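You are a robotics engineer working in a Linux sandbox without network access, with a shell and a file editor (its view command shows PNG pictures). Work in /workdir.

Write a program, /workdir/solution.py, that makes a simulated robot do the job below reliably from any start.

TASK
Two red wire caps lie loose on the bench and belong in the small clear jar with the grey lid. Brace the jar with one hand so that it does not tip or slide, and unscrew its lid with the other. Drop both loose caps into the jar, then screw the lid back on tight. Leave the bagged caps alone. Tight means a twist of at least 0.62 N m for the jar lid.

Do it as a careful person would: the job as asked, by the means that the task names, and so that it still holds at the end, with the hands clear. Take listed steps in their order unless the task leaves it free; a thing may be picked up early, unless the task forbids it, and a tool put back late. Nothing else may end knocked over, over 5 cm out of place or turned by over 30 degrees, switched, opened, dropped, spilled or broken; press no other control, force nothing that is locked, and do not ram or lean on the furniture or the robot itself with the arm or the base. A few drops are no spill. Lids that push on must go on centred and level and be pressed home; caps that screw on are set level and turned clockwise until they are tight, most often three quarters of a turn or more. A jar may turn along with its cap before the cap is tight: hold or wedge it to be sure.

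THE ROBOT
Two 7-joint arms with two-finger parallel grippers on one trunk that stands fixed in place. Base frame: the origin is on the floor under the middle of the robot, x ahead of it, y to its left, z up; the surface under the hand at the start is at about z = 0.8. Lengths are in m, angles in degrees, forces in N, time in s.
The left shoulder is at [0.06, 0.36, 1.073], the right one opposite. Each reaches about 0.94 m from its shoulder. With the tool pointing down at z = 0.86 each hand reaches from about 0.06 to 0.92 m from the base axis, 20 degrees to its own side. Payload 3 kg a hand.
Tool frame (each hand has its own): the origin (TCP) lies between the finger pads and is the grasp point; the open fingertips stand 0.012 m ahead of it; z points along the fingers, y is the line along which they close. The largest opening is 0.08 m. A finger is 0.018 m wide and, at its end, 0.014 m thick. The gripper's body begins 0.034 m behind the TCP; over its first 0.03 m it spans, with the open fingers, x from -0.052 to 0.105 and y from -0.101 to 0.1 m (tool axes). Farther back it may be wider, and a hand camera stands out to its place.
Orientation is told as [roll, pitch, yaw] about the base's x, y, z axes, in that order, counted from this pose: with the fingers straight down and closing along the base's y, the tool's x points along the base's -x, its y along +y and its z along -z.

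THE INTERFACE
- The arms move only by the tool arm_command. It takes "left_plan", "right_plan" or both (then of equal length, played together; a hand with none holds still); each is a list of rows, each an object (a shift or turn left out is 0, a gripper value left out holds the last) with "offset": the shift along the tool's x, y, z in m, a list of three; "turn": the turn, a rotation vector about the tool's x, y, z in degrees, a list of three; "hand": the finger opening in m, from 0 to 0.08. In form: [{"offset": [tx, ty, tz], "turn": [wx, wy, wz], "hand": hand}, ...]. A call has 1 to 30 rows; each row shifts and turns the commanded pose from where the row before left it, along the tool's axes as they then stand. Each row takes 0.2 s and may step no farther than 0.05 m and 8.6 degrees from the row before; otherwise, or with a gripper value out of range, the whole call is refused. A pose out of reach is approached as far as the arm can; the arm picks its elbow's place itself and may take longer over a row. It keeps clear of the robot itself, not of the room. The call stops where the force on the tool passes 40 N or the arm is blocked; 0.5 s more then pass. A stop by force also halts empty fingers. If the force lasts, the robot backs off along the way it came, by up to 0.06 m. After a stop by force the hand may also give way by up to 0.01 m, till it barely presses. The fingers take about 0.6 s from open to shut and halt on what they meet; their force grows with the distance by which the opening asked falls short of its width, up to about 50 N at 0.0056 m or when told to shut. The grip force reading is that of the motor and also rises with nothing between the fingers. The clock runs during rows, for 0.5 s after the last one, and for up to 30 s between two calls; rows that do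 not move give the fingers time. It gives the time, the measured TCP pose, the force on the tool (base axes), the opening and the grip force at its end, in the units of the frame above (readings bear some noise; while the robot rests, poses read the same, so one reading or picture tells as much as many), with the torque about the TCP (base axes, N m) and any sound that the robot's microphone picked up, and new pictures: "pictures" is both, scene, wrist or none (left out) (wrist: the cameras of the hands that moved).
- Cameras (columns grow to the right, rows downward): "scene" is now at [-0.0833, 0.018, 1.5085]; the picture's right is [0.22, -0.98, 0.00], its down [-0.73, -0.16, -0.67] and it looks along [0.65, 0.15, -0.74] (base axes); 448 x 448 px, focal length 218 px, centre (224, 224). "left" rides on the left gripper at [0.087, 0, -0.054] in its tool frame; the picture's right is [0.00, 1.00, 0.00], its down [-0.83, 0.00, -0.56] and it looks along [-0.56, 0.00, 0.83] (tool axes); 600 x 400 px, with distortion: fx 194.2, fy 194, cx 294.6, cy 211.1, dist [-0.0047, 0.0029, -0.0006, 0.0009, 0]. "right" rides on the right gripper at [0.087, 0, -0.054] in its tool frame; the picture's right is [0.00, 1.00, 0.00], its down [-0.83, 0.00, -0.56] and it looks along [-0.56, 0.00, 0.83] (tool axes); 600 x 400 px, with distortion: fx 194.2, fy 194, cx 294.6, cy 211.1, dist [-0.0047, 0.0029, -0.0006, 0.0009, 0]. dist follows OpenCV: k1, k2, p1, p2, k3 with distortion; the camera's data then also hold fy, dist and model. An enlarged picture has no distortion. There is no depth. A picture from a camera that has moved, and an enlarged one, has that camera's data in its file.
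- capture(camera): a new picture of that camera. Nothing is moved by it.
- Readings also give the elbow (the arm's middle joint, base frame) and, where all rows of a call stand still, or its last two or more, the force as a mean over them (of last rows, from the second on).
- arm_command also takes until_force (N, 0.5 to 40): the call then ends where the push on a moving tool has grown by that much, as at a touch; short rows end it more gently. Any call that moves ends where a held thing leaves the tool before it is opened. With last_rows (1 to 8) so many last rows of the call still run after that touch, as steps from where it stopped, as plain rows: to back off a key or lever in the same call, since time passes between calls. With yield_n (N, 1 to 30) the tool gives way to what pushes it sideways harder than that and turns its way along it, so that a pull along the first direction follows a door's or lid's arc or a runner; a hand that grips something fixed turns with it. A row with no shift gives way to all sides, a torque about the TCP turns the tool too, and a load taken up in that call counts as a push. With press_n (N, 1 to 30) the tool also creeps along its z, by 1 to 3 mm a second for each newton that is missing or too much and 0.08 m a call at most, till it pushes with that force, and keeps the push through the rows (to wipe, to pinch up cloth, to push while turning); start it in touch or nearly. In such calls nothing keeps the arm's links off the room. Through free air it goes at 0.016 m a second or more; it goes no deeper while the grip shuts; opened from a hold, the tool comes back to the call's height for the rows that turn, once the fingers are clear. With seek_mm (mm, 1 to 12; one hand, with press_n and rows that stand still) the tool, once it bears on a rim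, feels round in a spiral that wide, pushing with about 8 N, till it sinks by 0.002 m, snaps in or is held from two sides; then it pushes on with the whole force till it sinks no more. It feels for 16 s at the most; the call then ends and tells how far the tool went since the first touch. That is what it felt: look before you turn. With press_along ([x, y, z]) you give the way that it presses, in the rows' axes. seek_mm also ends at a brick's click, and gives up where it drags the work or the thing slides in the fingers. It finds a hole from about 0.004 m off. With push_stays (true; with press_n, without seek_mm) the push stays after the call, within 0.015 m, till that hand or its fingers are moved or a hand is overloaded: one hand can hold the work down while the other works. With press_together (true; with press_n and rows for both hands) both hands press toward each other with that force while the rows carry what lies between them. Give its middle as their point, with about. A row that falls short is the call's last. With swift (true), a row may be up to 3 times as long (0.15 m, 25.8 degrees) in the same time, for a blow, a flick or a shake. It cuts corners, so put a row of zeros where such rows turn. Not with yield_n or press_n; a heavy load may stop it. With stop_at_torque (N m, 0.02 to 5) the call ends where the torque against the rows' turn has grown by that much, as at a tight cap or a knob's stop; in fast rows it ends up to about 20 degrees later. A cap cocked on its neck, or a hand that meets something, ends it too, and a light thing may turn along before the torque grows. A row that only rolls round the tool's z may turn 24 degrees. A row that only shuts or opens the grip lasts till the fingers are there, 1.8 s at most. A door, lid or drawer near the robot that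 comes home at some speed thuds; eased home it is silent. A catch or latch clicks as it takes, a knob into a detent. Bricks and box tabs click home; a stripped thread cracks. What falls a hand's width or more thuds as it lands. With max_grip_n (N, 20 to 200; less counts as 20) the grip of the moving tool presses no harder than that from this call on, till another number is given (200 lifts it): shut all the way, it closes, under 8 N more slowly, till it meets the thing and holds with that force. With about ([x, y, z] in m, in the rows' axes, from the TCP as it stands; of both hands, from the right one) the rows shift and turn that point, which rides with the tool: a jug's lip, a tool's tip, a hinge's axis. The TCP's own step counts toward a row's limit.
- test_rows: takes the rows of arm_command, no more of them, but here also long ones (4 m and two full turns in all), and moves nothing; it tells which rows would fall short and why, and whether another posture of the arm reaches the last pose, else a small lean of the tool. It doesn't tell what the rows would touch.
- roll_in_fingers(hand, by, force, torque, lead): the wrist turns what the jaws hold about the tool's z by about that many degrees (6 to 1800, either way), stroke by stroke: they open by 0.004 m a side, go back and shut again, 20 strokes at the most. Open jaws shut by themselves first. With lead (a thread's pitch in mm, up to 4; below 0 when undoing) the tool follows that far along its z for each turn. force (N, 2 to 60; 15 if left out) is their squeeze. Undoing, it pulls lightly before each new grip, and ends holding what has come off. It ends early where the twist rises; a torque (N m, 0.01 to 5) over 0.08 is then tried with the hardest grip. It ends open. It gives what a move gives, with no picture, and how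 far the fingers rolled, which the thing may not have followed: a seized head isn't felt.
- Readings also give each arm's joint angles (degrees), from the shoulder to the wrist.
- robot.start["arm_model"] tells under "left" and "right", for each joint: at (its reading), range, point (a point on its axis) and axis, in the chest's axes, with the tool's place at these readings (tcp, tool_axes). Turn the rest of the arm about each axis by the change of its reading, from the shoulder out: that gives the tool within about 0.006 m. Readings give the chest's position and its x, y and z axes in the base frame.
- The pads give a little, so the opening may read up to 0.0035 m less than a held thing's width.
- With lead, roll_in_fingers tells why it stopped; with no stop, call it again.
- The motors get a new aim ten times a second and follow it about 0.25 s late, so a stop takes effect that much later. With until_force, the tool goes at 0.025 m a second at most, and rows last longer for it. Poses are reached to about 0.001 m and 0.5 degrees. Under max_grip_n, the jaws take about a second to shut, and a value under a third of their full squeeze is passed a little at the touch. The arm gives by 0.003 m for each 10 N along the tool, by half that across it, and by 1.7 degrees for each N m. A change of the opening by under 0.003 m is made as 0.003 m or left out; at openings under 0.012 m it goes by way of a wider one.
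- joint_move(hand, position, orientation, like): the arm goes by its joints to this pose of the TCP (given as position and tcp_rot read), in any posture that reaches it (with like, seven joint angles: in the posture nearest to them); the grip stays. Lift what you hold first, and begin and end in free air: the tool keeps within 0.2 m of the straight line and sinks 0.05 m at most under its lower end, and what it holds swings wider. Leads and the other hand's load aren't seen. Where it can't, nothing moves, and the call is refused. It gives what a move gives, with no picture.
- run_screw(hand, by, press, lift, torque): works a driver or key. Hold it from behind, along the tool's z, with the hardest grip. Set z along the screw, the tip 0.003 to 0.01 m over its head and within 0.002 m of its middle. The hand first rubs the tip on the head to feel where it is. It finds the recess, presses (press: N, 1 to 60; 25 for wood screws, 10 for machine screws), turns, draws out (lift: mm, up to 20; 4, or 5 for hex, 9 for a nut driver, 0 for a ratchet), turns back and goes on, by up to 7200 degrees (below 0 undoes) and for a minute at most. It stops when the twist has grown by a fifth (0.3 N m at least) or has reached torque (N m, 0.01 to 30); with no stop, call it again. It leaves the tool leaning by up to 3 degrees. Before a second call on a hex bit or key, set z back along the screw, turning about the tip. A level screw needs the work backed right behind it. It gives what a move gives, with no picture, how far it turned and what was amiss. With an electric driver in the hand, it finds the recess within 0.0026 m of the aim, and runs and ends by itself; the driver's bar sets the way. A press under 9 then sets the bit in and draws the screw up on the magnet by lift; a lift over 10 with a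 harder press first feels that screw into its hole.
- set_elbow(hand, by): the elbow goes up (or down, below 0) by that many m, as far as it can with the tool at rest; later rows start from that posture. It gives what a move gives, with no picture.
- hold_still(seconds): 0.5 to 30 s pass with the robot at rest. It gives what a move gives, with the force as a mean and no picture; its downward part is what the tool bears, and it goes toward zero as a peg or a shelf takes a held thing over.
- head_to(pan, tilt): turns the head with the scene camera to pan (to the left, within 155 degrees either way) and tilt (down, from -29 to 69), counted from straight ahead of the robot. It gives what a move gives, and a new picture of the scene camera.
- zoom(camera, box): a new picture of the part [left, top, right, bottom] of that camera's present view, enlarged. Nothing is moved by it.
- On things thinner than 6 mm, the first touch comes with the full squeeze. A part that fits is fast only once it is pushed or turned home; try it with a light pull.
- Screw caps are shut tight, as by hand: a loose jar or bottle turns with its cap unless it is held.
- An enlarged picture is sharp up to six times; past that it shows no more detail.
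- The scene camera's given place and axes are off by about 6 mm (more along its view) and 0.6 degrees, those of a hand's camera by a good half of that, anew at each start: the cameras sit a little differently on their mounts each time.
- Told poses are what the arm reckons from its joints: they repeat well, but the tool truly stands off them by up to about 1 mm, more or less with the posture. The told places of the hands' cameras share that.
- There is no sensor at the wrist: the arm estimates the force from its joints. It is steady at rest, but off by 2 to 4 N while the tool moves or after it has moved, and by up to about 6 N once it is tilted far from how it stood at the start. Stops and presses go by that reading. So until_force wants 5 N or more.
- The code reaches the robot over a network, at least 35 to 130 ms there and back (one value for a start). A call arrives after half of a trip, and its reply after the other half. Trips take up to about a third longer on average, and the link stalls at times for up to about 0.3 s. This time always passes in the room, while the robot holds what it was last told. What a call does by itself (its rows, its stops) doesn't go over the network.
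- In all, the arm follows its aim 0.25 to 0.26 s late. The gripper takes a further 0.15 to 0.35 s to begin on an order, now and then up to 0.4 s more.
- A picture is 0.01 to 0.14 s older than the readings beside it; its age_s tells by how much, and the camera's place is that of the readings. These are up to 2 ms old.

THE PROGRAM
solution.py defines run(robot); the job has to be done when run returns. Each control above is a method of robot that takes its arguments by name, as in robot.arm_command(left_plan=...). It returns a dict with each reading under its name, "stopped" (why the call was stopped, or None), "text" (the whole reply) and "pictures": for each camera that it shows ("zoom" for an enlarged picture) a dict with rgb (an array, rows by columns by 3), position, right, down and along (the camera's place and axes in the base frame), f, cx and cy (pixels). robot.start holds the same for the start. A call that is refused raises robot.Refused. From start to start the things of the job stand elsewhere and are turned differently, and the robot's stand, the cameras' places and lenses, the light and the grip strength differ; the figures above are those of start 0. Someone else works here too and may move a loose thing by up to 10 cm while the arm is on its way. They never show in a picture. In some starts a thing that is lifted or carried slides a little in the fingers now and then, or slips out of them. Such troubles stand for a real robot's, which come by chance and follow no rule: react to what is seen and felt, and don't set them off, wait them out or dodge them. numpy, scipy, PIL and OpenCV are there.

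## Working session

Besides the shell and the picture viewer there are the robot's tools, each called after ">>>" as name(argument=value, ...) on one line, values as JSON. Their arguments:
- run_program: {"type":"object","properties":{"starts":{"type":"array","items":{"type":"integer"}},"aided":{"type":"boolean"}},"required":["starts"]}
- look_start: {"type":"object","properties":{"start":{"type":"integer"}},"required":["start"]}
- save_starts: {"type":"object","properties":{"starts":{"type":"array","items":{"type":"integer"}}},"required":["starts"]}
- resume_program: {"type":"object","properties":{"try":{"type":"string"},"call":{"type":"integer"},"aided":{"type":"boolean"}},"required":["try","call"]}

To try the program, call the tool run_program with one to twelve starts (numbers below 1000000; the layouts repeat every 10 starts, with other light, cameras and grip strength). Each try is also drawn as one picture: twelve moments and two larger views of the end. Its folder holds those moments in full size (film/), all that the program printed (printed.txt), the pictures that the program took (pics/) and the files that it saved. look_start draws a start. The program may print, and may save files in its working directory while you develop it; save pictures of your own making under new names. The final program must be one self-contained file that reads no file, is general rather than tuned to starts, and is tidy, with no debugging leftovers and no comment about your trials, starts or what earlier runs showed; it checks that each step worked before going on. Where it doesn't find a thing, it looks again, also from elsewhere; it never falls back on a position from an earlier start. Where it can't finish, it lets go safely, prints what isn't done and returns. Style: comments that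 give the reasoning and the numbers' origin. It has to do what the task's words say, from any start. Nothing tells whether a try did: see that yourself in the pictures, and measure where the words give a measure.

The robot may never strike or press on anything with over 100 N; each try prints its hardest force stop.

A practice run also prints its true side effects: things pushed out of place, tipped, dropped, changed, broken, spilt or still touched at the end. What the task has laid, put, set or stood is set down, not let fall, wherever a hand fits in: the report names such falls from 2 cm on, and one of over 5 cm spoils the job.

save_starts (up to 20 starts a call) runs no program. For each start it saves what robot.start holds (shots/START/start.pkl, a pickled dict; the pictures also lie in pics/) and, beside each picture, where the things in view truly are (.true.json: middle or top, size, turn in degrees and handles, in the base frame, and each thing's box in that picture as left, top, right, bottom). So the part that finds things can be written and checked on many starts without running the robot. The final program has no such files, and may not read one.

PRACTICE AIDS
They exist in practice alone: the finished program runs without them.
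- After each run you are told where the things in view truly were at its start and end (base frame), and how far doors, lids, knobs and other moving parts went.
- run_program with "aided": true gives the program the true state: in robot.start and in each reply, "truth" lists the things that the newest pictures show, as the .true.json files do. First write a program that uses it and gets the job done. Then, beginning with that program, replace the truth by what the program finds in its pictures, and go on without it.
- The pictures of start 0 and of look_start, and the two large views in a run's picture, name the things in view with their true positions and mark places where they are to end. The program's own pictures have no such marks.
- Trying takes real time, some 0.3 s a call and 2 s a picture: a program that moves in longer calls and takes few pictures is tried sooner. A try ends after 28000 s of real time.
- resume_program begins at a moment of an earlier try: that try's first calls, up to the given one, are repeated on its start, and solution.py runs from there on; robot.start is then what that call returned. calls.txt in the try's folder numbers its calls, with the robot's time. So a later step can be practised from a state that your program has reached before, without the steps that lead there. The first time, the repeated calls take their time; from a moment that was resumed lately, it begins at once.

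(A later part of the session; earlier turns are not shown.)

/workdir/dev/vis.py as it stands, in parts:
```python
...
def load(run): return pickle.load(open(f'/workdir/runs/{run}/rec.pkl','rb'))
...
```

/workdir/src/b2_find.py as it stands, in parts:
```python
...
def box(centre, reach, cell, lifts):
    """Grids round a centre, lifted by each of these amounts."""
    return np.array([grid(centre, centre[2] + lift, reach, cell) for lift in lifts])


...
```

>>> run_program(starts=[410230,421341,432452,443563,454674,465785,476896,487907,498018,509129,511232,522346], aided=false)

```text
start 410230: the program ran to its end; ended at 334 s after 237 calls; force stops 0; side effects: none; picture: runs/042_start410230/film.png
truly, at the start (base frame, m): plastic jar middle [0.663, -0.162, 0.849], turned 78.0 degrees; wire cap middle [0.544, 0.478, 0.811], turned -49.0 degrees; wire cap middle [0.747, 0.234, 0.811], turned 141.0 degrees; jar lid middle [0.663, -0.162, 0.894], turned 78.0 degrees
truly, at the end (base frame, m): plastic jar middle [0.663, -0.164, 0.849], turned 88.0 degrees; wire cap middle [0.657, -0.149, 0.833], turned -43.0 degrees; wire cap middle [0.642, -0.163, 0.834], turned 85.0 degrees; jar lid middle [0.663, -0.164, 0.895], turned 157.0 degrees
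Both caps are in the jar, and its lid is tight.

start 421341: the program ran to its end; ended at 314 s after 233 calls; force stops 0; side effects: none; picture: runs/042_start421341/film.png
truly, at the start (base frame, m): plastic jar middle [0.763, -0.117, 0.849], turned -156.0 degrees; wire cap middle [0.679, 0.259, 0.811], turned 62.0 degrees; wire cap middle [0.75, 0.31, 0.811], turned 164.0 degrees; jar lid middle [0.763, -0.117, 0.894], turned -156.0 degrees
truly, at the end (base frame, m): plastic jar middle [0.762, -0.117, 0.849], turned -156.0 degrees; wire cap middle [0.75, -0.121, 0.832], turned 83.0 degrees; wire cap middle [0.773, -0.102, 0.836], turned 137.0 degrees; jar lid middle [0.762, -0.117, 0.895], turned -79.0 degrees
Both caps are in the jar, and its lid is tight.

start 432452: the program ran to its end; ended at 342 s after 258 calls; force stops 0; side effects: none; picture: runs/042_start432452/film.png
truly, at the start (base frame, m): plastic jar middle [0.857, -0.044, 0.849], turned -34.0 degrees; wire cap middle [0.641, 0.358, 0.811], turned 179.0 degrees; wire cap middle [0.719, -0.038, 0.811], turned 44.0 degrees
truly, at the end (base frame, m): plastic jar middle [0.859, -0.045, 0.849], turned -36.0 degrees
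Both caps are in the jar, and its lid is tight.

start 443563: the program ran to its end; ended at 307 s after 228 calls; force stops 0; side effects: none; picture: runs/042_start443563/film.png
truly, at the start (base frame, m): plastic jar middle [0.53, -0.042, 0.849], turned -158.0 degrees; wire cap middle [0.613, 0.215, 0.811], turned -125.0 degrees; wire cap middle [0.659, 0.3, 0.811], turned 80.0 degrees; jar lid middle [0.53, -0.042, 0.894], turned -158.0 degrees; cord hank middle [1.01, 0.273, 1.276], turned 90.0 degrees; cord hank middle [1.004, 0.165, 1.267], turned 90.0 degrees; cord hank middle [1.013, 0.397, 1.264], turned 90.0 degrees; cord hank middle [1.005, -0.158, 1.28], turned 90.0 degrees; cord hank middle [1.004, -0.051, 1.27], turned 90.0 degrees; cord hank middle [1.018, -0.283, 1.274], turned 90.0 degrees; cord hank middle [1.005, 0.055, 1.273], turned 90.0 degrees
truly, at the end (base frame, m): plastic jar middle [0.53, -0.042, 0.849], turned -159.0 degrees; wire cap middle [0.515, -0.044, 0.831], turned -96.0 degrees; wire cap middle [0.545, -0.042, 0.834], turned 150.0 degrees; jar lid middle [0.53, -0.042, 0.895], turned -83.0 degrees
Both caps are in the jar, and its lid is tight.

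start 454674: the program ran to its end; ended at 307 s after 225 calls; force stops 0; side effects: none; picture: runs/042_start454674/film.png
truly, at the start (base frame, m): plastic jar middle [0.465, 0.017, 0.849], turned 93.0 degrees; wire cap middle [0.627, 0.116, 0.811], turned 7.0 degrees; wire cap middle [0.719, 0.089, 0.811], turned 100.0 degrees; cord hank middle [0.954, 0.165, 1.267], turned 90.0 degrees; cord hank middle [0.96, 0.273, 1.276], turned 90.0 degrees; cord hank middle [0.963, 0.396, 1.264], turned 90.0 degrees; jar lid middle [0.465, 0.017, 0.894], turned 93.0 degrees; cord hank middle [0.955, 0.055, 1.273], turned 90.0 degrees; cord hank middle [0.955, -0.159, 1.28], turned 90.0 degrees; cord hank middle [0.967, -0.284, 1.274], turned 90.0 degrees; cord hank middle [0.954, -0.051, 1.27], turned 90.0 degrees; pump cord middle [1.072, 0.264, 1.027]
truly, at the end (base frame, m): plastic jar middle [0.464, 0.014, 0.849], turned 98.0 degrees; wire cap middle [0.453, 0.027, 0.833], turned 50.0 degrees; wire cap middle [0.458, 0.005, 0.835], turned 117.0 degrees; jar lid middle [0.464, 0.014, 0.895], turned 168.0 degrees
Both caps are in the jar, and its lid is tight.

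start 465785: the program ran to its end; ended at 343 s after 236 calls; force stops 0; side effects: none; picture: runs/042_start465785/film.png
truly, at the start (base frame, m): plastic jar middle [0.557, -0.05, 0.849], turned 88.0 degrees; wire cap middle [0.638, 0.232, 0.811], turned -162.0 degrees; wire cap middle [0.826, 0.193, 0.811], turned -27.0 degrees; jar lid middle [0.557, -0.05, 0.894], turned 88.0 degrees; cord hank middle [0.96, 0.223, 1.276], turned 90.0 degrees; cord hank middle [0.963, 0.346, 1.264], turned 90.0 degrees; cord hank middle [0.954, 0.115, 1.267], turned 90.0 degrees; cord hank middle [0.955, -0.209, 1.28], turned 90.0 degrees; cord hank middle [0.955, 0.005, 1.273], turned 90.0 degrees; cord hank middle [0.954, -0.101, 1.27], turned 90.0 degrees; cord hank middle [0.969, 0.5, 1.259], turned 90.0 degrees
truly, at the end (base frame, m): plastic jar middle [0.557, -0.05, 0.849], turned 90.0 degrees; wire cap middle [0.548, -0.034, 0.832], turned -116.0 degrees; wire cap middle [0.565, -0.035, 0.833], turned -29.0 degrees; jar lid middle [0.557, -0.05, 0.895], turned 169.0 degrees
Both caps are in the jar, and its lid is tight.

start 476896: the program ran to its end; ended at 326 s after 241 calls; force stops 0; side effects: none; picture: runs/042_start476896/film.png
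truly, at the start (base frame, m): plastic jar middle [0.56, -0.21, 0.849], turned -13.0 degrees; wire cap middle [0.779, 0.171, 0.811], turned 76.0 degrees; wire cap middle [0.793, -0.019, 0.811], turned -47.0 degrees; jar lid middle [0.56, -0.21, 0.894], turned -13.0 degrees; cord hank middle [1.004, 0.165, 1.267], turned 90.0 degrees; cord hank middle [1.01, 0.273, 1.276], turned 90.0 degrees; cord hank middle [1.005, 0.055, 1.273], turned 90.0 degrees; cord hank middle [1.013, 0.396, 1.264], turned 90.0 degrees
truly, at the end (base frame, m): plastic jar middle [0.56, -0.21, 0.849], turned -14.0 degrees; wire cap middle [0.542, -0.216, 0.836], turned 94.0 degrees; wire cap middle [0.576, -0.208, 0.833], turned -88.0 degrees; jar lid middle [0.56, -0.21, 0.895], turned 61.0 degrees
Looking again, since the right hand did not get where it should (stopped in row 2 (right hand): the held thing left the tool; the commanded pose is now the measured one).
Both caps are in the jar, and its lid is tight.

start 487907: the program ran to its end; ended at 311 s after 235 calls; force stops 0; side effects: none; picture: runs/042_start487907/film.png
truly, at the start (base frame, m): plastic jar middle [0.76, 0.103, 0.849], turned -157.0 degrees; wire cap middle [0.65, 0.321, 0.811], turned 48.0 degrees; wire cap middle [0.578, 0.175, 0.811], turned -11.0 degrees; jar lid middle [0.76, 0.103, 0.894], turned -157.0 degrees
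truly, at the end (base frame, m): plastic jar middle [0.76, 0.103, 0.849], turned -159.0 degrees; wire cap middle [0.739, 0.104, 0.831], turned -161.0 degrees; jar lid middle [0.76, 0.103, 0.895], turned -78.0 degrees
Looking again, since the cap is not where it was.
Both caps are in the jar, and its lid is tight.

start 498018: the program ran to its end; ended at 293 s after 221 calls; force stops 0; side effects: none; picture: runs/042_start498018/film.png
truly, at the start (base frame, m): plastic jar middle [0.698, 0.015, 0.849], turned -95.0 degrees; wire cap middle [0.49, 0.134, 0.811], turned -115.0 degrees; wire cap middle [0.654, 0.378, 0.811], turned 61.0 degrees; jar lid middle [0.698, 0.015, 0.894], turned -95.0 degrees; cord hank middle [1.004, -0.101, 1.27], turned 90.0 degrees; cord hank middle [1.005, -0.208, 1.28], turned 90.0 degrees; cord hank middle [1.005, 0.005, 1.273], turned 90.0 degrees; cord hank middle [1.013, 0.347, 1.264], turned 90.0 degrees; cord hank middle [1.018, -0.333, 1.274], turned 90.0 degrees; cord hank middle [1.01, 0.223, 1.276], turned 90.0 degrees
truly, at the end (base frame, m): plastic jar middle [0.694, 0.012, 0.849], turned -98.0 degrees; wire cap middle [0.699, -0.008, 0.833], turned -154.0 degrees; wire cap middle [0.7, 0.008, 0.839], turned 28.0 degrees; jar lid middle [0.694, 0.012, 0.895], turned -19.0 degrees
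Both caps are in the jar, and its lid is tight.

start 509129: the program ran to its end; ended at 332 s after 244 calls; force stops 0; side effects: none; picture: runs/042_start509129/film.png
truly, at the start (base frame, m): plastic jar middle [0.551, -0.059, 0.849], turned 10.0 degrees; wire cap middle [0.777, 0.163, 0.811], turned -53.0 degrees; wire cap middle [0.563, 0.063, 0.811], turned 58.0 degrees; jar lid middle [0.551, -0.059, 0.894], turned 10.0 degrees
truly, at the end (base frame, m): plastic jar middle [0.552, -0.059, 0.849], turned 10.0 degrees; wire cap middle [0.567, -0.061, 0.832], turned -86.0 degrees; wire cap middle [0.566, -0.044, 0.829], turned -18.0 degrees; jar lid middle [0.552, -0.059, 0.895], turned 90.0 degrees
Looking again, since the cap is not where it was.
Both caps are in the jar, and its lid is tight.

start 511232: the program ran to its end; ended at 345 s after 257 calls; force stops 0; side effects: none; picture: runs/042_start511232/film.png
truly, at the start (base frame, m): plastic jar middle [0.857, -0.044, 0.849], turned -34.0 degrees; wire cap middle [0.641, 0.358, 0.811], turned 179.0 degrees; wire cap middle [0.719, -0.038, 0.811], turned 44.0 degrees; cord hank middle [1.004, 0.165, 1.267], turned 90.0 degrees; cord hank middle [1.01, 0.273, 1.276], turned 90.0 degrees
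truly, at the end (base frame, m): plastic jar middle [0.857, -0.045, 0.849], turned -36.0 degrees
Both caps are in the jar, and its lid is tight.

start 522346: the program ran to its end; ended at 322 s after 230 calls; force stops 0; side effects: none; picture: runs/042_start522346/film.png
truly, at the start (base frame, m): plastic jar middle [0.56, -0.21, 0.849], turned -13.0 degrees; wire cap middle [0.779, 0.171, 0.811], turned 76.0 degrees; wire cap middle [0.793, -0.019, 0.811], turned -47.0 degrees; jar lid middle [0.56, -0.21, 0.894], turned -13.0 degrees
truly, at the end (base frame, m): plastic jar middle [0.561, -0.21, 0.849], turned -13.0 degrees; wire cap middle [0.566, -0.206, 0.838], turned 64.0 degrees; wire cap middle [0.581, -0.209, 0.832], turned -87.0 degrees; jar lid middle [0.561, -0.21, 0.895], turned 65.0 degrees
Both caps are in the jar, and its lid is tight.
```

```bash
cd /workdir && md5sum solution.py final_v2.py && cat dev/v30.py && python3 dev/v30.py 042_start432452 042_start511232 042_start487907 && ls runs/042_start476896 && cat runs/042_start476896/printed.txt
```

```text
4dd52fda5aaa89598dc45eb98a9dfb48  solution.py
4dd52fda5aaa89598dc45eb98a9dfb48  final_v2.py
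import sys,glob,json,cv2,numpy as np
# per run: the looks into the open jar before each drop and before closing, and the last look at the lid
rows=[]
for run in sys.argv[1:]:
    fs=sorted(glob.glob(f'/workdir/runs/{run}/pics/*_*t.json')); J=[json.load(open(f)) for f in fs]
    z=np.array([j['position'][2] for j in J])
    al=[i for i in range(1,len(fs)) if .975<z[i]<.992 and .94<z[i-1]<.955 and fs[i].split('_')[-1]!=fs[i-1].split('_')[-1]]
    last=max(i for i in range(len(fs)) if .94<z[i]<.955 and J[i]['along'][2]>-.7)
    ims=[]
    for i,box in ((al[0],(200,30,400,230)),(al[-1],(200,30,400,230)),(last,(130,90,470,400))):
        im=cv2.imread(fs[i][:-5]+'.png')[box[1]:box[3],box[0]:box[2]]
        ims.append(cv2.resize(im,(400,400),interpolation=cv2.INTER_CUBIC))
    im=np.hstack(ims); cv2.putText(im,run,(5,20),0,.7,(255,255,255),2); rows.append(im)
cv2.imwrite('/workdir/dev/o.png',np.vstack(rows))
calls.txt
film
film.png
pics
printed.txt
solution.py
Looking again, since the right hand did not get where it should (stopped in row 2 (right hand): the held thing left the tool; the commanded pose is now the measured one).
Both caps are in the jar, and its lid is tight.
```

View /workdir/dev/o.png

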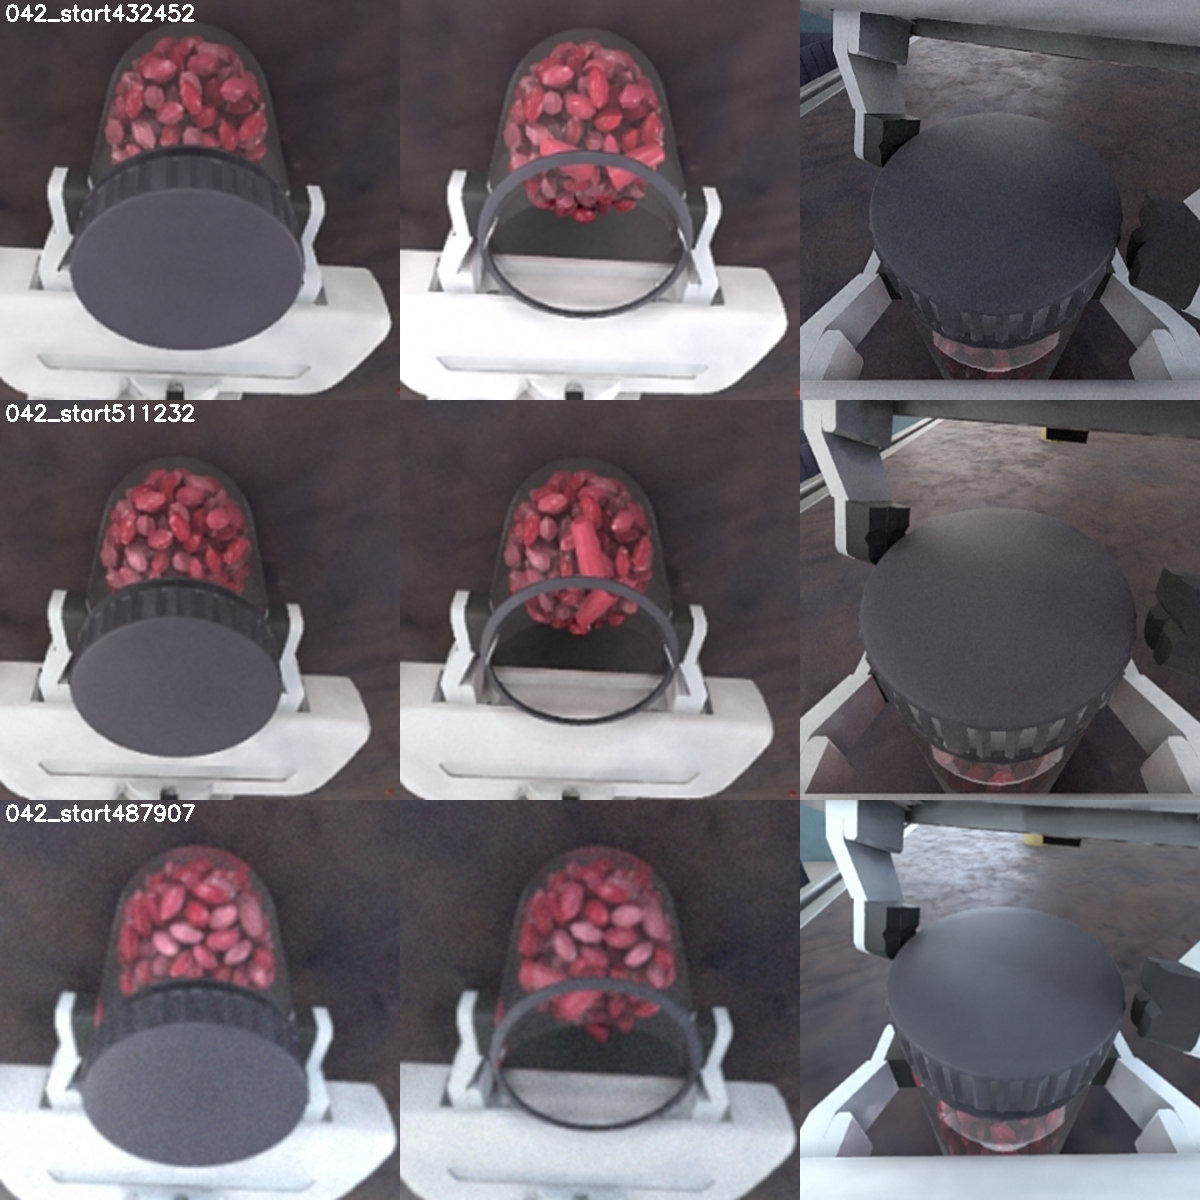

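View /workdir/runs/042_start476896/film.png

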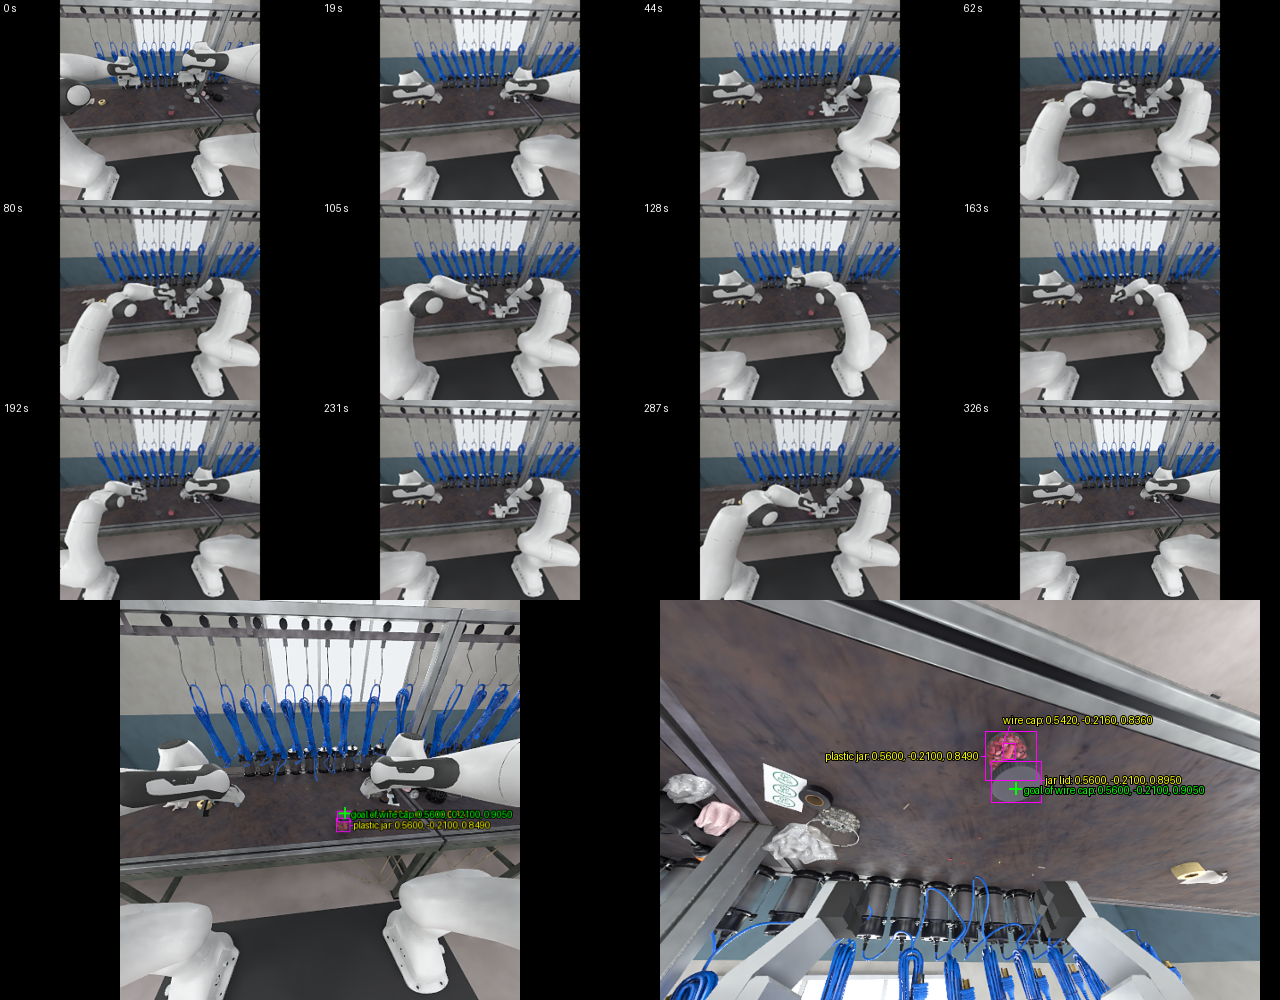

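```bash
cd /workdir && cut -c1-200 runs/042_start476896/calls.txt | head -150
```

```text
1 2.2 s joint_move
2 3.8 s joint_move
3 5.4 s joint_move
4 5.5 s capture
5 8.0 s arm_command
6 8.1 s capture
7 12.4 s arm_command
8 12.5 s capture
9 15.1 s arm_command
10 15.1 s capture
11 16.1 s arm_command
12 18.8 s joint_move
13 21.8 s joint_move
14 21.9 s capture
15 24.4 s arm_command
16 24.5 s capture
17 28.9 s arm_command
18 28.9 s capture
19 31.5 s arm_command
20 31.5 s capture
21 32.5 s arm_command
22 35.2 s joint_move
23 36.6 s capture
24 36.6 s capture
25 39.4 s joint_move
26 40.5 s arm_command
27 40.6 s capture
28 43.7 s arm_command
29 43.8 s capture
30 46.6 s arm_command
31 46.6 s capture
32 48.3 s arm_command
33 48.4 s capture
34 50.5 s arm_command
35 52.3 s arm_command
36 52.4 s capture
37 55.6 s joint_move
38 57.1 s arm_command
39 57.2 s capture
40 58.6 s arm_command
41 60.4 s arm_command
42 60.4 s capture
43 62.1 s arm_command
44 64.0 s arm_command
45 66.4 s arm_command
46 69.0 s arm_command
47 70.2 s arm_command
48 70.2 s capture
49 72.8 s arm_command
50 74.3 s arm_command
51 76.8 s arm_command
52 77.8 s arm_command
53 77.8 s capture
54 80.3 s arm_command
55 82.1 s arm_command
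56 84.6 s arm_command
57 85.8 s arm_command
58 85.8 s capture
59 88.3 s arm_command
60 89.1 s arm_command
61 90.8 s arm_command
62 93.3 s arm_command
63 94.7 s arm_command
64 94.7 s capture
65 97.4 s arm_command
66 99.2 s arm_command
67 101.7 s arm_command
68 103.7 s arm_command
69 105.2 s arm_command
70 106.6 s arm_command
71 108.1 s arm_command
72 110.5 s arm_command
73 111.7 s arm_command
74 113.8 s arm_command
75 116.0 s joint_move
76 117.0 s arm_command
77 118.8 s arm_command
78 120.5 s arm_command
79 123.1 s joint_move
80 123.1 s capture
81 123.2 s capture
82 127.8 s joint_move
83 128.9 s arm_command
84 130.4 s arm_command
85 130.5 s capture
86 131.5 s arm_command
87 131.5 s capture
88 133.9 s arm_command
89 136.4 s arm_command
90 137.6 s arm_command
91 139.6 s hold_still
92 141.6 s arm_command
93 142.9 s arm_command
94 146.1 s joint_move
95 146.2 s capture
96 146.2 s capture
97 150.6 s joint_move
98 153.4 s arm_command
99 154.7 s arm_command
100 154.8 s capture
101 155.9 s arm_command
102 156.0 s capture
103 158.5 s arm_command
104 161.1 s arm_command
105 162.0 s arm_command
106 163.2 s arm_command
107 164.7 s arm_command
108 167.9 s arm_command
109 167.9 s capture
110 169.2 s arm_command
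111 170.9 s arm_command
112 172.1 s arm_command
113 173.7 s arm_command
114 175.4 s arm_command
115 177.8 s joint_move
116 177.8 s capture
117 177.9 s capture
118 182.5 s joint_move
119 183.7 s arm_command
120 185.0 s arm_command
121 185.1 s capture
122 186.3 s arm_command
123 186.3 s capture
124 188.9 s arm_command
125 191.4 s arm_command
126 192.4 s arm_command
127 194.9 s arm_command
128 196.5 s arm_command
129 198.0 s arm_command
130 201.2 s arm_command
131 201.2 s capture
132 202.5 s arm_command
133 204.2 s arm_command
134 205.2 s arm_command
135 206.8 s arm_command
136 208.3 s arm_command
137 211.6 s joint_move
138 211.6 s capture
139 213.8 s joint_move
140 213.9 s capture
141 217.9 s joint_move
142 219.1 s arm_command
143 219.1 s capture
144 222.3 s arm_command
145 222.3 s capture
146 225.0 s arm_command
147 225.1 s capture
148 226.8 s arm_command
149 226.8 s capture
150 228.9 s arm_command
```

```bash
cd /workdir && ls runs/042_start476896/pics | grep png | tr '\n' ' ' && echo && ls runs/042_start487907/pics | grep png | tr '\n' ' ' && python3 - <<'E'
import glob,json,cv2,numpy as np
for run in ('042_start476896','042_start487907'):
    print(run)
    for f in sorted(glob.glob(f'runs/{run}/pics/*.json')):
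        j=json.load(open(f))
        if 'position' in j: print(f.split('/')[-1], np.round(j['position'],3), np.round(j['along'],2))
E
```

```text
000_left.png 000_right.png 000_scene.png 005_left.png 007_left.png 010_left.png 012_left.png 017_right.png 020_right.png 022_right.png 025_right.png 028_left.png 030_right.png 033_right.png 036_right.png 038_right.png 040_right.png 044_right.png 048_left.png 051_right.png 059_right.png 065_right.png 072_right.png 079_right.png 099_left.png 100_right.png 105_right.png 107_right.png 117_left.png 118_right.png 123_right.png 125_right.png 133_right.png 141_left.png 142_right.png 147_left.png 149_left.png 158_left.png 166_left.png 168_right.png 172_right.png 174_right.png 176_right.png 178_right.png 182_right.png 185_left.png 189_left.png 191_left.png 199_right.png 203_right.png 208_right.png 210_right.png 224_right.png 237_right.png 251_right.png 267_right.png 276_left.png 277_right.png 
000_left.png 000_right.png 000_scene.png 005_left.png 007_left.png 010_left.png 012_left.png 017_right.png 020_right.png 022_right.png 025_right.png 028_left.png 030_right.png 033_right.png 037_right.png 039_right.png 042_right.png 045_right.png 049_left.png 053_right.png 062_right.png 068_right.png 074_right.png 081_right.png 101_left.png 102_right.png 107_left.png 109_left.png 115_left.png 116_right.png 120_left.png 123_left.png 130_left.png 138_left.png 139_right.png 144_left.png 146_left.png 153_left.png 161_left.png 162_right.png 165_right.png 168_right.png 170_right.png 172_right.png 175_right.png 179_left.png 183_left.png 185_left.png 193_right.png 195_right.png 198_right.png 200_right.png 215_right.png 230_right.png 245_right.png 261_right.png 270_left.png 271_right.png 042_start476896
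000_left.json [0.57  0.205 1.177] [ 0.56  0.   -0.83]
000_right.json [ 0.402 -0.31   1.27 ] [ 0.56  0.   -0.83]
000_scene.json [-0.074 -0.009  1.523] [ 0.78 -0.08 -0.62]
005_left.json [0.493 0.248 1.084] [ 0.56 -0.   -0.83]
007_left.json [0.564 0.334 1.083] [ 0.1  -0.55 -0.83]
010_left.json [0.564 0.163 1.083] [ 0.1   0.56 -0.83]
012_left.json [0.604 0.247 1.075] [ 0.16  0.   -0.99]
017_right.json [ 0.495 -0.25   1.084] [ 0.56  0.   -0.83]
020_right.json [ 0.567 -0.337  1.084] [ 0.09  0.55 -0.83]
022_right.json [ 0.567 -0.166  1.084] [ 0.09 -0.56 -0.83]
025_right.json [ 0.607 -0.251  1.077] [ 0.16  0.   -0.99]
028_left.json [0.385 0.353 1.129] [ 0.73 -0.2  -0.65]
030_right.json [ 0.388 -0.356  1.129] [ 0.73  0.2  -0.65]
033_right.json [ 0.533 -0.364  1.051] [ 0.12  0.79 -0.6 ]
036_right.json [ 0.534 -0.35   0.991] [ 0.12  0.79 -0.6 ]
038_right.json [ 0.545 -0.324  0.948] [ 0.12  0.79 -0.6 ]
040_right.json [ 0.548 -0.299  0.948] [ 0.12  0.79 -0.6 ]
044_right.json [ 0.554 -0.266  0.948] [ 0.12  0.79 -0.6 ]
048_left.json [ 0.569 -0.111  0.984] [-0.08 -0.85 -0.51]
051_right.json [ 0.554 -0.266  0.948] [ 0.12  0.79 -0.6 ]
059_right.json [ 0.554 -0.266  0.948] [ 0.12  0.79 -0.6 ]
065_right.json [ 0.554 -0.266  0.948] [ 0.12  0.79 -0.6 ]
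072_right.json [ 0.554 -0.266  0.948] [ 0.12  0.79 -0.6 ]
079_right.json [ 0.554 -0.266  0.948] [ 0.12  0.79 -0.6 ]
099_left.json [0.385 0.353 1.13 ] [ 0.73 -0.2  -0.65]
100_right.json [ 0.387 -0.357  1.13 ] [ 0.73  0.2  -0.65]
105_right.json [ 0.708 -0.071  0.95 ] [ 0.66  0.38 -0.65]
107_right.json [ 0.71 -0.07  0.89] [ 0.65  0.38 -0.65]
117_left.json [0.385 0.354 1.13 ] [ 0.73 -0.2  -0.65]
118_right.json [ 0.388 -0.356  1.13 ] [ 0.73  0.2  -0.65]
123_right.json [ 0.706 -0.072  0.95 ] [ 0.66  0.38 -0.65]
125_right.json [ 0.709 -0.069  0.89 ] [ 0.66  0.38 -0.65]
133_right.json [ 0.47  -0.241  1.021] [ 0.55  0.15 -0.82]
141_left.json [0.385 0.354 1.13 ] [ 0.73 -0.2  -0.65]
142_right.json [ 0.388 -0.355  1.13 ] [ 0.73  0.2  -0.65]
147_left.json [0.69  0.192 0.974] [ 0.54 -0.14 -0.83]
149_left.json [0.693 0.193 0.914] [ 0.54 -0.15 -0.83]
158_left.json [ 0.497 -0.152  1.022] [ 0.4  -0.39 -0.83]
166_left.json [0.385 0.354 1.13 ] [ 0.73 -0.2  -0.65]
168_right.json [ 0.388 -0.357  1.13 ] [ 0.73  0.2  -0.65]
172_right.json [ 0.537 -0.36   1.052] [ 0.12  0.79 -0.6 ]
174_right.json [ 0.538 -0.346  0.992] [ 0.13  0.78 -0.61]
176_right.json [ 0.545 -0.323  0.948] [ 0.12  0.79 -0.6 ]
178_right.json [ 0.548 -0.299  0.948] [ 0.12  0.79 -0.6 ]
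182_right.json [ 0.554 -0.266  0.948] [ 0.12  0.79 -0.6 ]
185_left.json [ 0.567 -0.111  0.984] [-0.07 -0.86 -0.51]
189_left.json [0.584 0.042 0.909] [-0.07 -0.85 -0.52]
191_left.json [0.585 0.041 0.869] [-0.07 -0.86 -0.51]
199_right.json [ 0.553 -0.266  0.948] [ 0.12  0.79 -0.6 ]
203_right.json [ 0.553 -0.266  0.948] [ 0.12  0.79 -0.6 ]
208_right.json [ 0.554 -0.266  0.948] [ 0.12  0.79 -0.6 ]
210_right.json [ 0.553 -0.266  0.948] [ 0.12  0.79 -0.6 ]
224_right.json [ 0.553 -0.266  0.948] [ 0.12  0.79 -0.6 ]
237_right.json [ 0.553 -0.266  0.948] [ 0.12  0.79 -0.6 ]
251_right.json [ 0.553 -0.266  0.948] [ 0.12  0.79 -0.6 ]
267_right.json [ 0.553 -0.266  0.948] [ 0.12  0.79 -0.6 ]
276_left.json [0.386 0.354 1.129] [ 0.73 -0.2  -0.65]
277_right.json [ 0.388 -0.357  1.13 ] [ 0.73  0.2  -0.66]
042_start487907
000_left.json [0.491 0.314 1.251] [ 0.56 -0.   -0.83]
000_right.json [ 0.483 -0.128  1.166] [ 0.56 -0.   -0.83]
000_scene.json [-0.075  0.009  1.521] [ 0.77  0.08 -0.64]
005_left.json [0.492 0.251 1.084] [ 0.56 -0.   -0.83]
007_left.json [0.564 0.334 1.084] [ 0.1  -0.55 -0.83]
010_left.json [0.564 0.165 1.084] [ 0.1   0.55 -0.83]
012_left.json [0.603 0.249 1.075] [ 0.16 -0.   -0.99]
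017_right.json [ 0.493 -0.251  1.084] [ 0.56 -0.   -0.83]
020_right.json [ 0.565 -0.336  1.083] [ 0.1   0.55 -0.83]
022_right.json [ 0.565 -0.165  1.083] [ 0.1  -0.56 -0.82]
025_right.json [ 0.605 -0.252  1.076] [ 0.16  0.   -0.99]
028_left.json [0.384 0.355 1.13 ] [ 0.73 -0.2  -0.66]
030_right.json [ 0.385 -0.356  1.129] [ 0.73  0.19 -0.65]
033_right.json [ 0.751 -0.047  1.051] [ 0.02  0.8  -0.6 ]
037_right.json [ 0.752 -0.031  0.992] [ 0.02  0.79 -0.61]
039_right.json [ 0.758 -0.012  0.948] [ 0.02  0.8  -0.61]
042_right.json [0.758 0.014 0.947] [ 0.02  0.79 -0.61]
045_right.json [0.759 0.047 0.948] [ 0.02  0.79 -0.61]
049_left.json [0.754 0.204 0.984] [ 0.04 -0.86 -0.51]
053_right.json [0.759 0.047 0.948] [ 0.02  0.79 -0.61]
062_right.json [0.759 0.046 0.948] [ 0.02  0.8  -0.6 ]
068_right.json [0.759 0.047 0.948] [ 0.02  0.8  -0.6 ]
074_right.json [0.759 0.046 0.948] [ 0.02  0.8  -0.6 ]
081_right.json [0.759 0.047 0.948] [ 0.02  0.8  -0.6 ]
101_left.json [0.385 0.355 1.129] [ 0.73 -0.2  -0.65]
102_right.json [ 0.386 -0.356  1.13 ] [ 0.73  0.2  -0.65]
107_left.json [0.489 0.199 0.974] [ 0.54 -0.15 -0.83]
109_left.json [0.492 0.199 0.913] [ 0.54 -0.15 -0.83]
115_left.json [0.384 0.355 1.13 ] [ 0.73 -0.2  -0.65]
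116_right.json [ 0.386 -0.356  1.13 ] [ 0.73  0.2  -0.65]
120_left.json [0.564 0.157 0.973] [ 0.54 -0.15 -0.83]
123_left.json [0.565 0.156 0.915] [ 0.54 -0.15 -0.83]
130_left.json [0.67  0.126 1.022] [ 0.54 -0.15 -0.83]
138_left.json [0.385 0.355 1.129] [ 0.73 -0.2  -0.65]
139_right.json [ 0.386 -0.356  1.13 ] [ 0.73  0.2  -0.65]
144_left.json [0.559 0.321 0.974] [ 0.56 -0.   -0.83]
146_left.json [0.561 0.321 0.914] [ 0.56  0.   -0.83]
153_left.json [0.668 0.128 1.021] [ 0.55 -0.15 -0.82]
161_left.json [0.384 0.356 1.129] [ 0.73 -0.2  -0.65]
162_right.json [ 0.386 -0.356  1.13 ] [ 0.73  0.2  -0.65]
165_right.json [ 0.751 -0.045  1.051] [ 0.02  0.8  -0.6 ]
168_right.json [ 0.752 -0.031  0.99 ] [ 0.02  0.8  -0.6 ]
170_right.json [ 0.757 -0.013  0.947] [ 0.02  0.79 -0.61]
172_right.json [0.759 0.013 0.947] [ 0.02  0.79 -0.61]
175_right.json [0.758 0.047 0.948] [ 0.02  0.79 -0.61]
179_left.json [0.753 0.204 0.984] [ 0.04 -0.86 -0.51]
183_left.json [0.752 0.365 0.909] [ 0.04 -0.86 -0.51]
185_left.json [0.753 0.367 0.868] [ 0.04 -0.86 -0.51]
193_right.json [0.758 0.047 0.948] [ 0.02  0.79 -0.61]
195_right.json [0.758 0.047 0.948] [ 0.02  0.79 -0.61]
198_right.json [0.758 0.046 0.948] [ 0.02  0.8  -0.61]
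200_right.json [0.758 0.047 0.948] [ 0.02  0.79 -0.61]
215_right.json [0.758 0.047 0.949] [ 0.02  0.79 -0.61]
230_right.json [0.758 0.047 0.948] [ 0.02  0.79 -0.61]
245_right.json [0.758 0.047 0.948] [ 0.02  0.79 -0.61]
261_right.json [0.758 0.047 0.948] [ 0.02  0.79 -0.61]
270_left.json [0.385 0.355 1.13 ] [ 0.73 -0.2  -0.65]
271_right.json [ 0.386 -0.357  1.13 ] [ 0.73  0.2  -0.65]
```

```bash
cd /workdir && python3 - <<'E'
import cv2,numpy as np
def tile(run,name,box=None):
    im=cv2.imread(f'runs/{run}/pics/{name}.png')
    if box: im=im[box[1]:box[3],box[0]:box[2]]
    im=cv2.resize(im,(450,400),interpolation=cv2.INTER_CUBIC); cv2.putText(im,run[9:]+' '+name,(5,20),0,.6,(255,255,255),2); return im
a='042_start487907'; b='042_start476896'
r1=np.hstack([tile(a,'130_left',(180,130,420,345)),tile(a,'153_left',(180,130,420,345)),tile(a,'172_right',(200,170,400,350))])
r2=np.hstack([tile(a,'037_right',(220,130,380,275)),tile(a,'168_right',(220,130,380,275)),tile(a,'179_left',(240,50,360,160))])
r3=np.hstack([tile(b,'107_right',(180,130,420,345)),tile(b,'125_right',(180,130,420,345)),tile(b,'185_left',(240,50,360,160))])
cv2.imwrite('dev/o.png',np.vstack([r1,r2,r3]))
E
```

```text
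(no output)
```

View /workdir/dev/o.png

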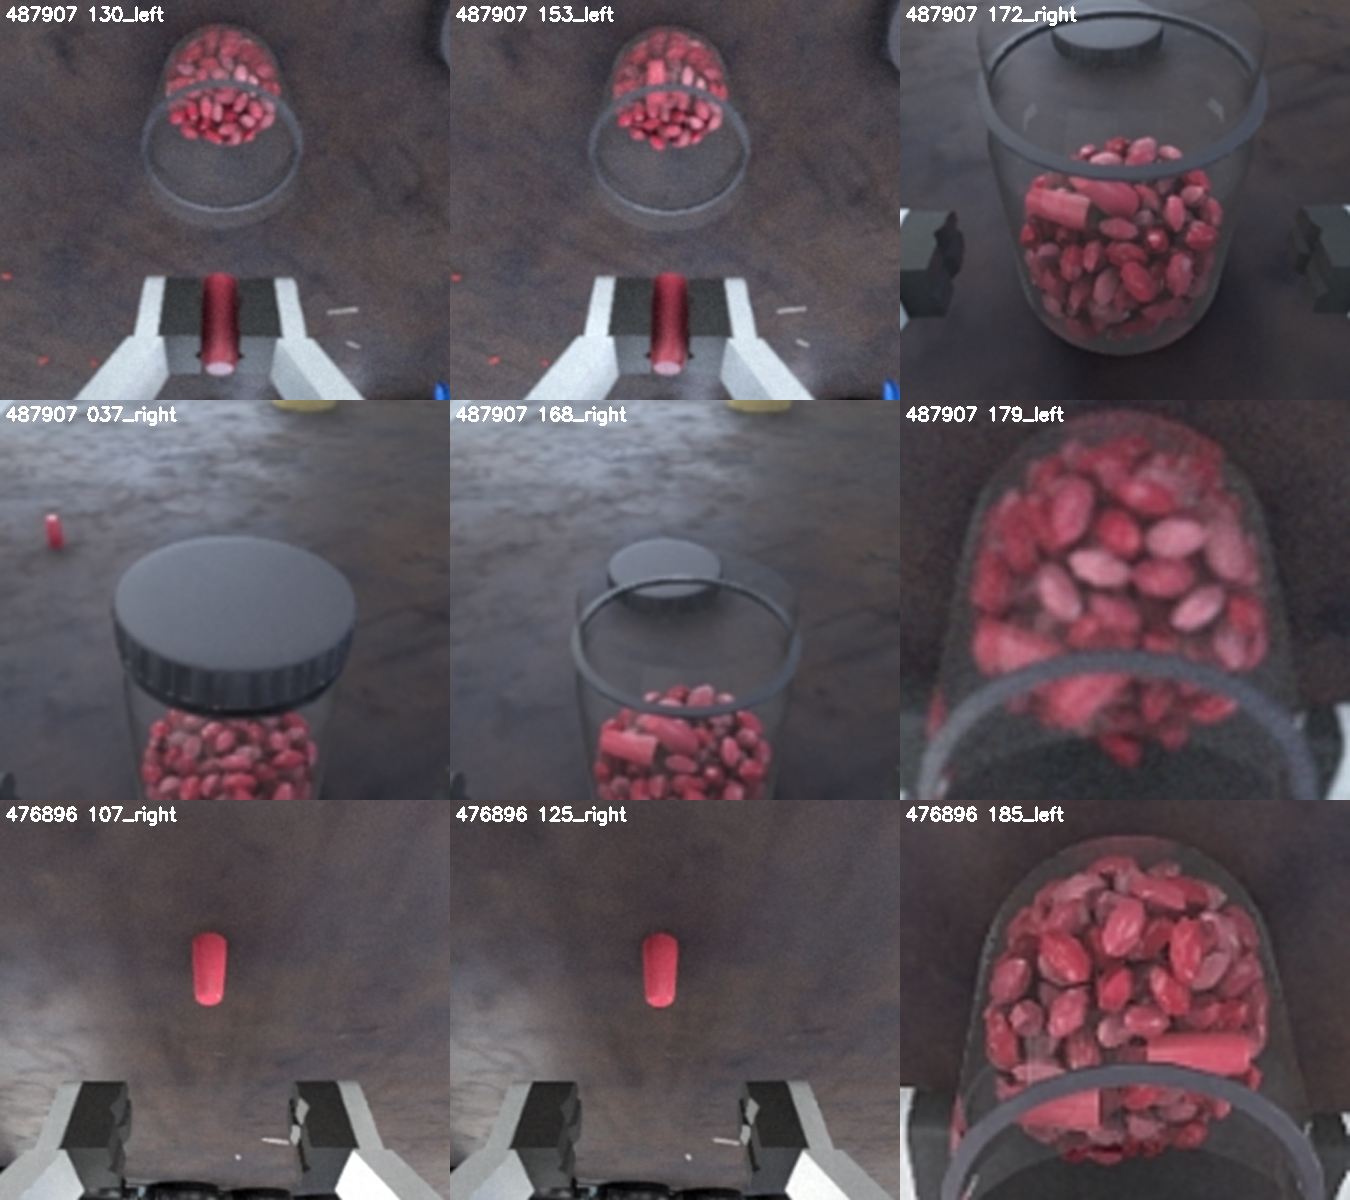

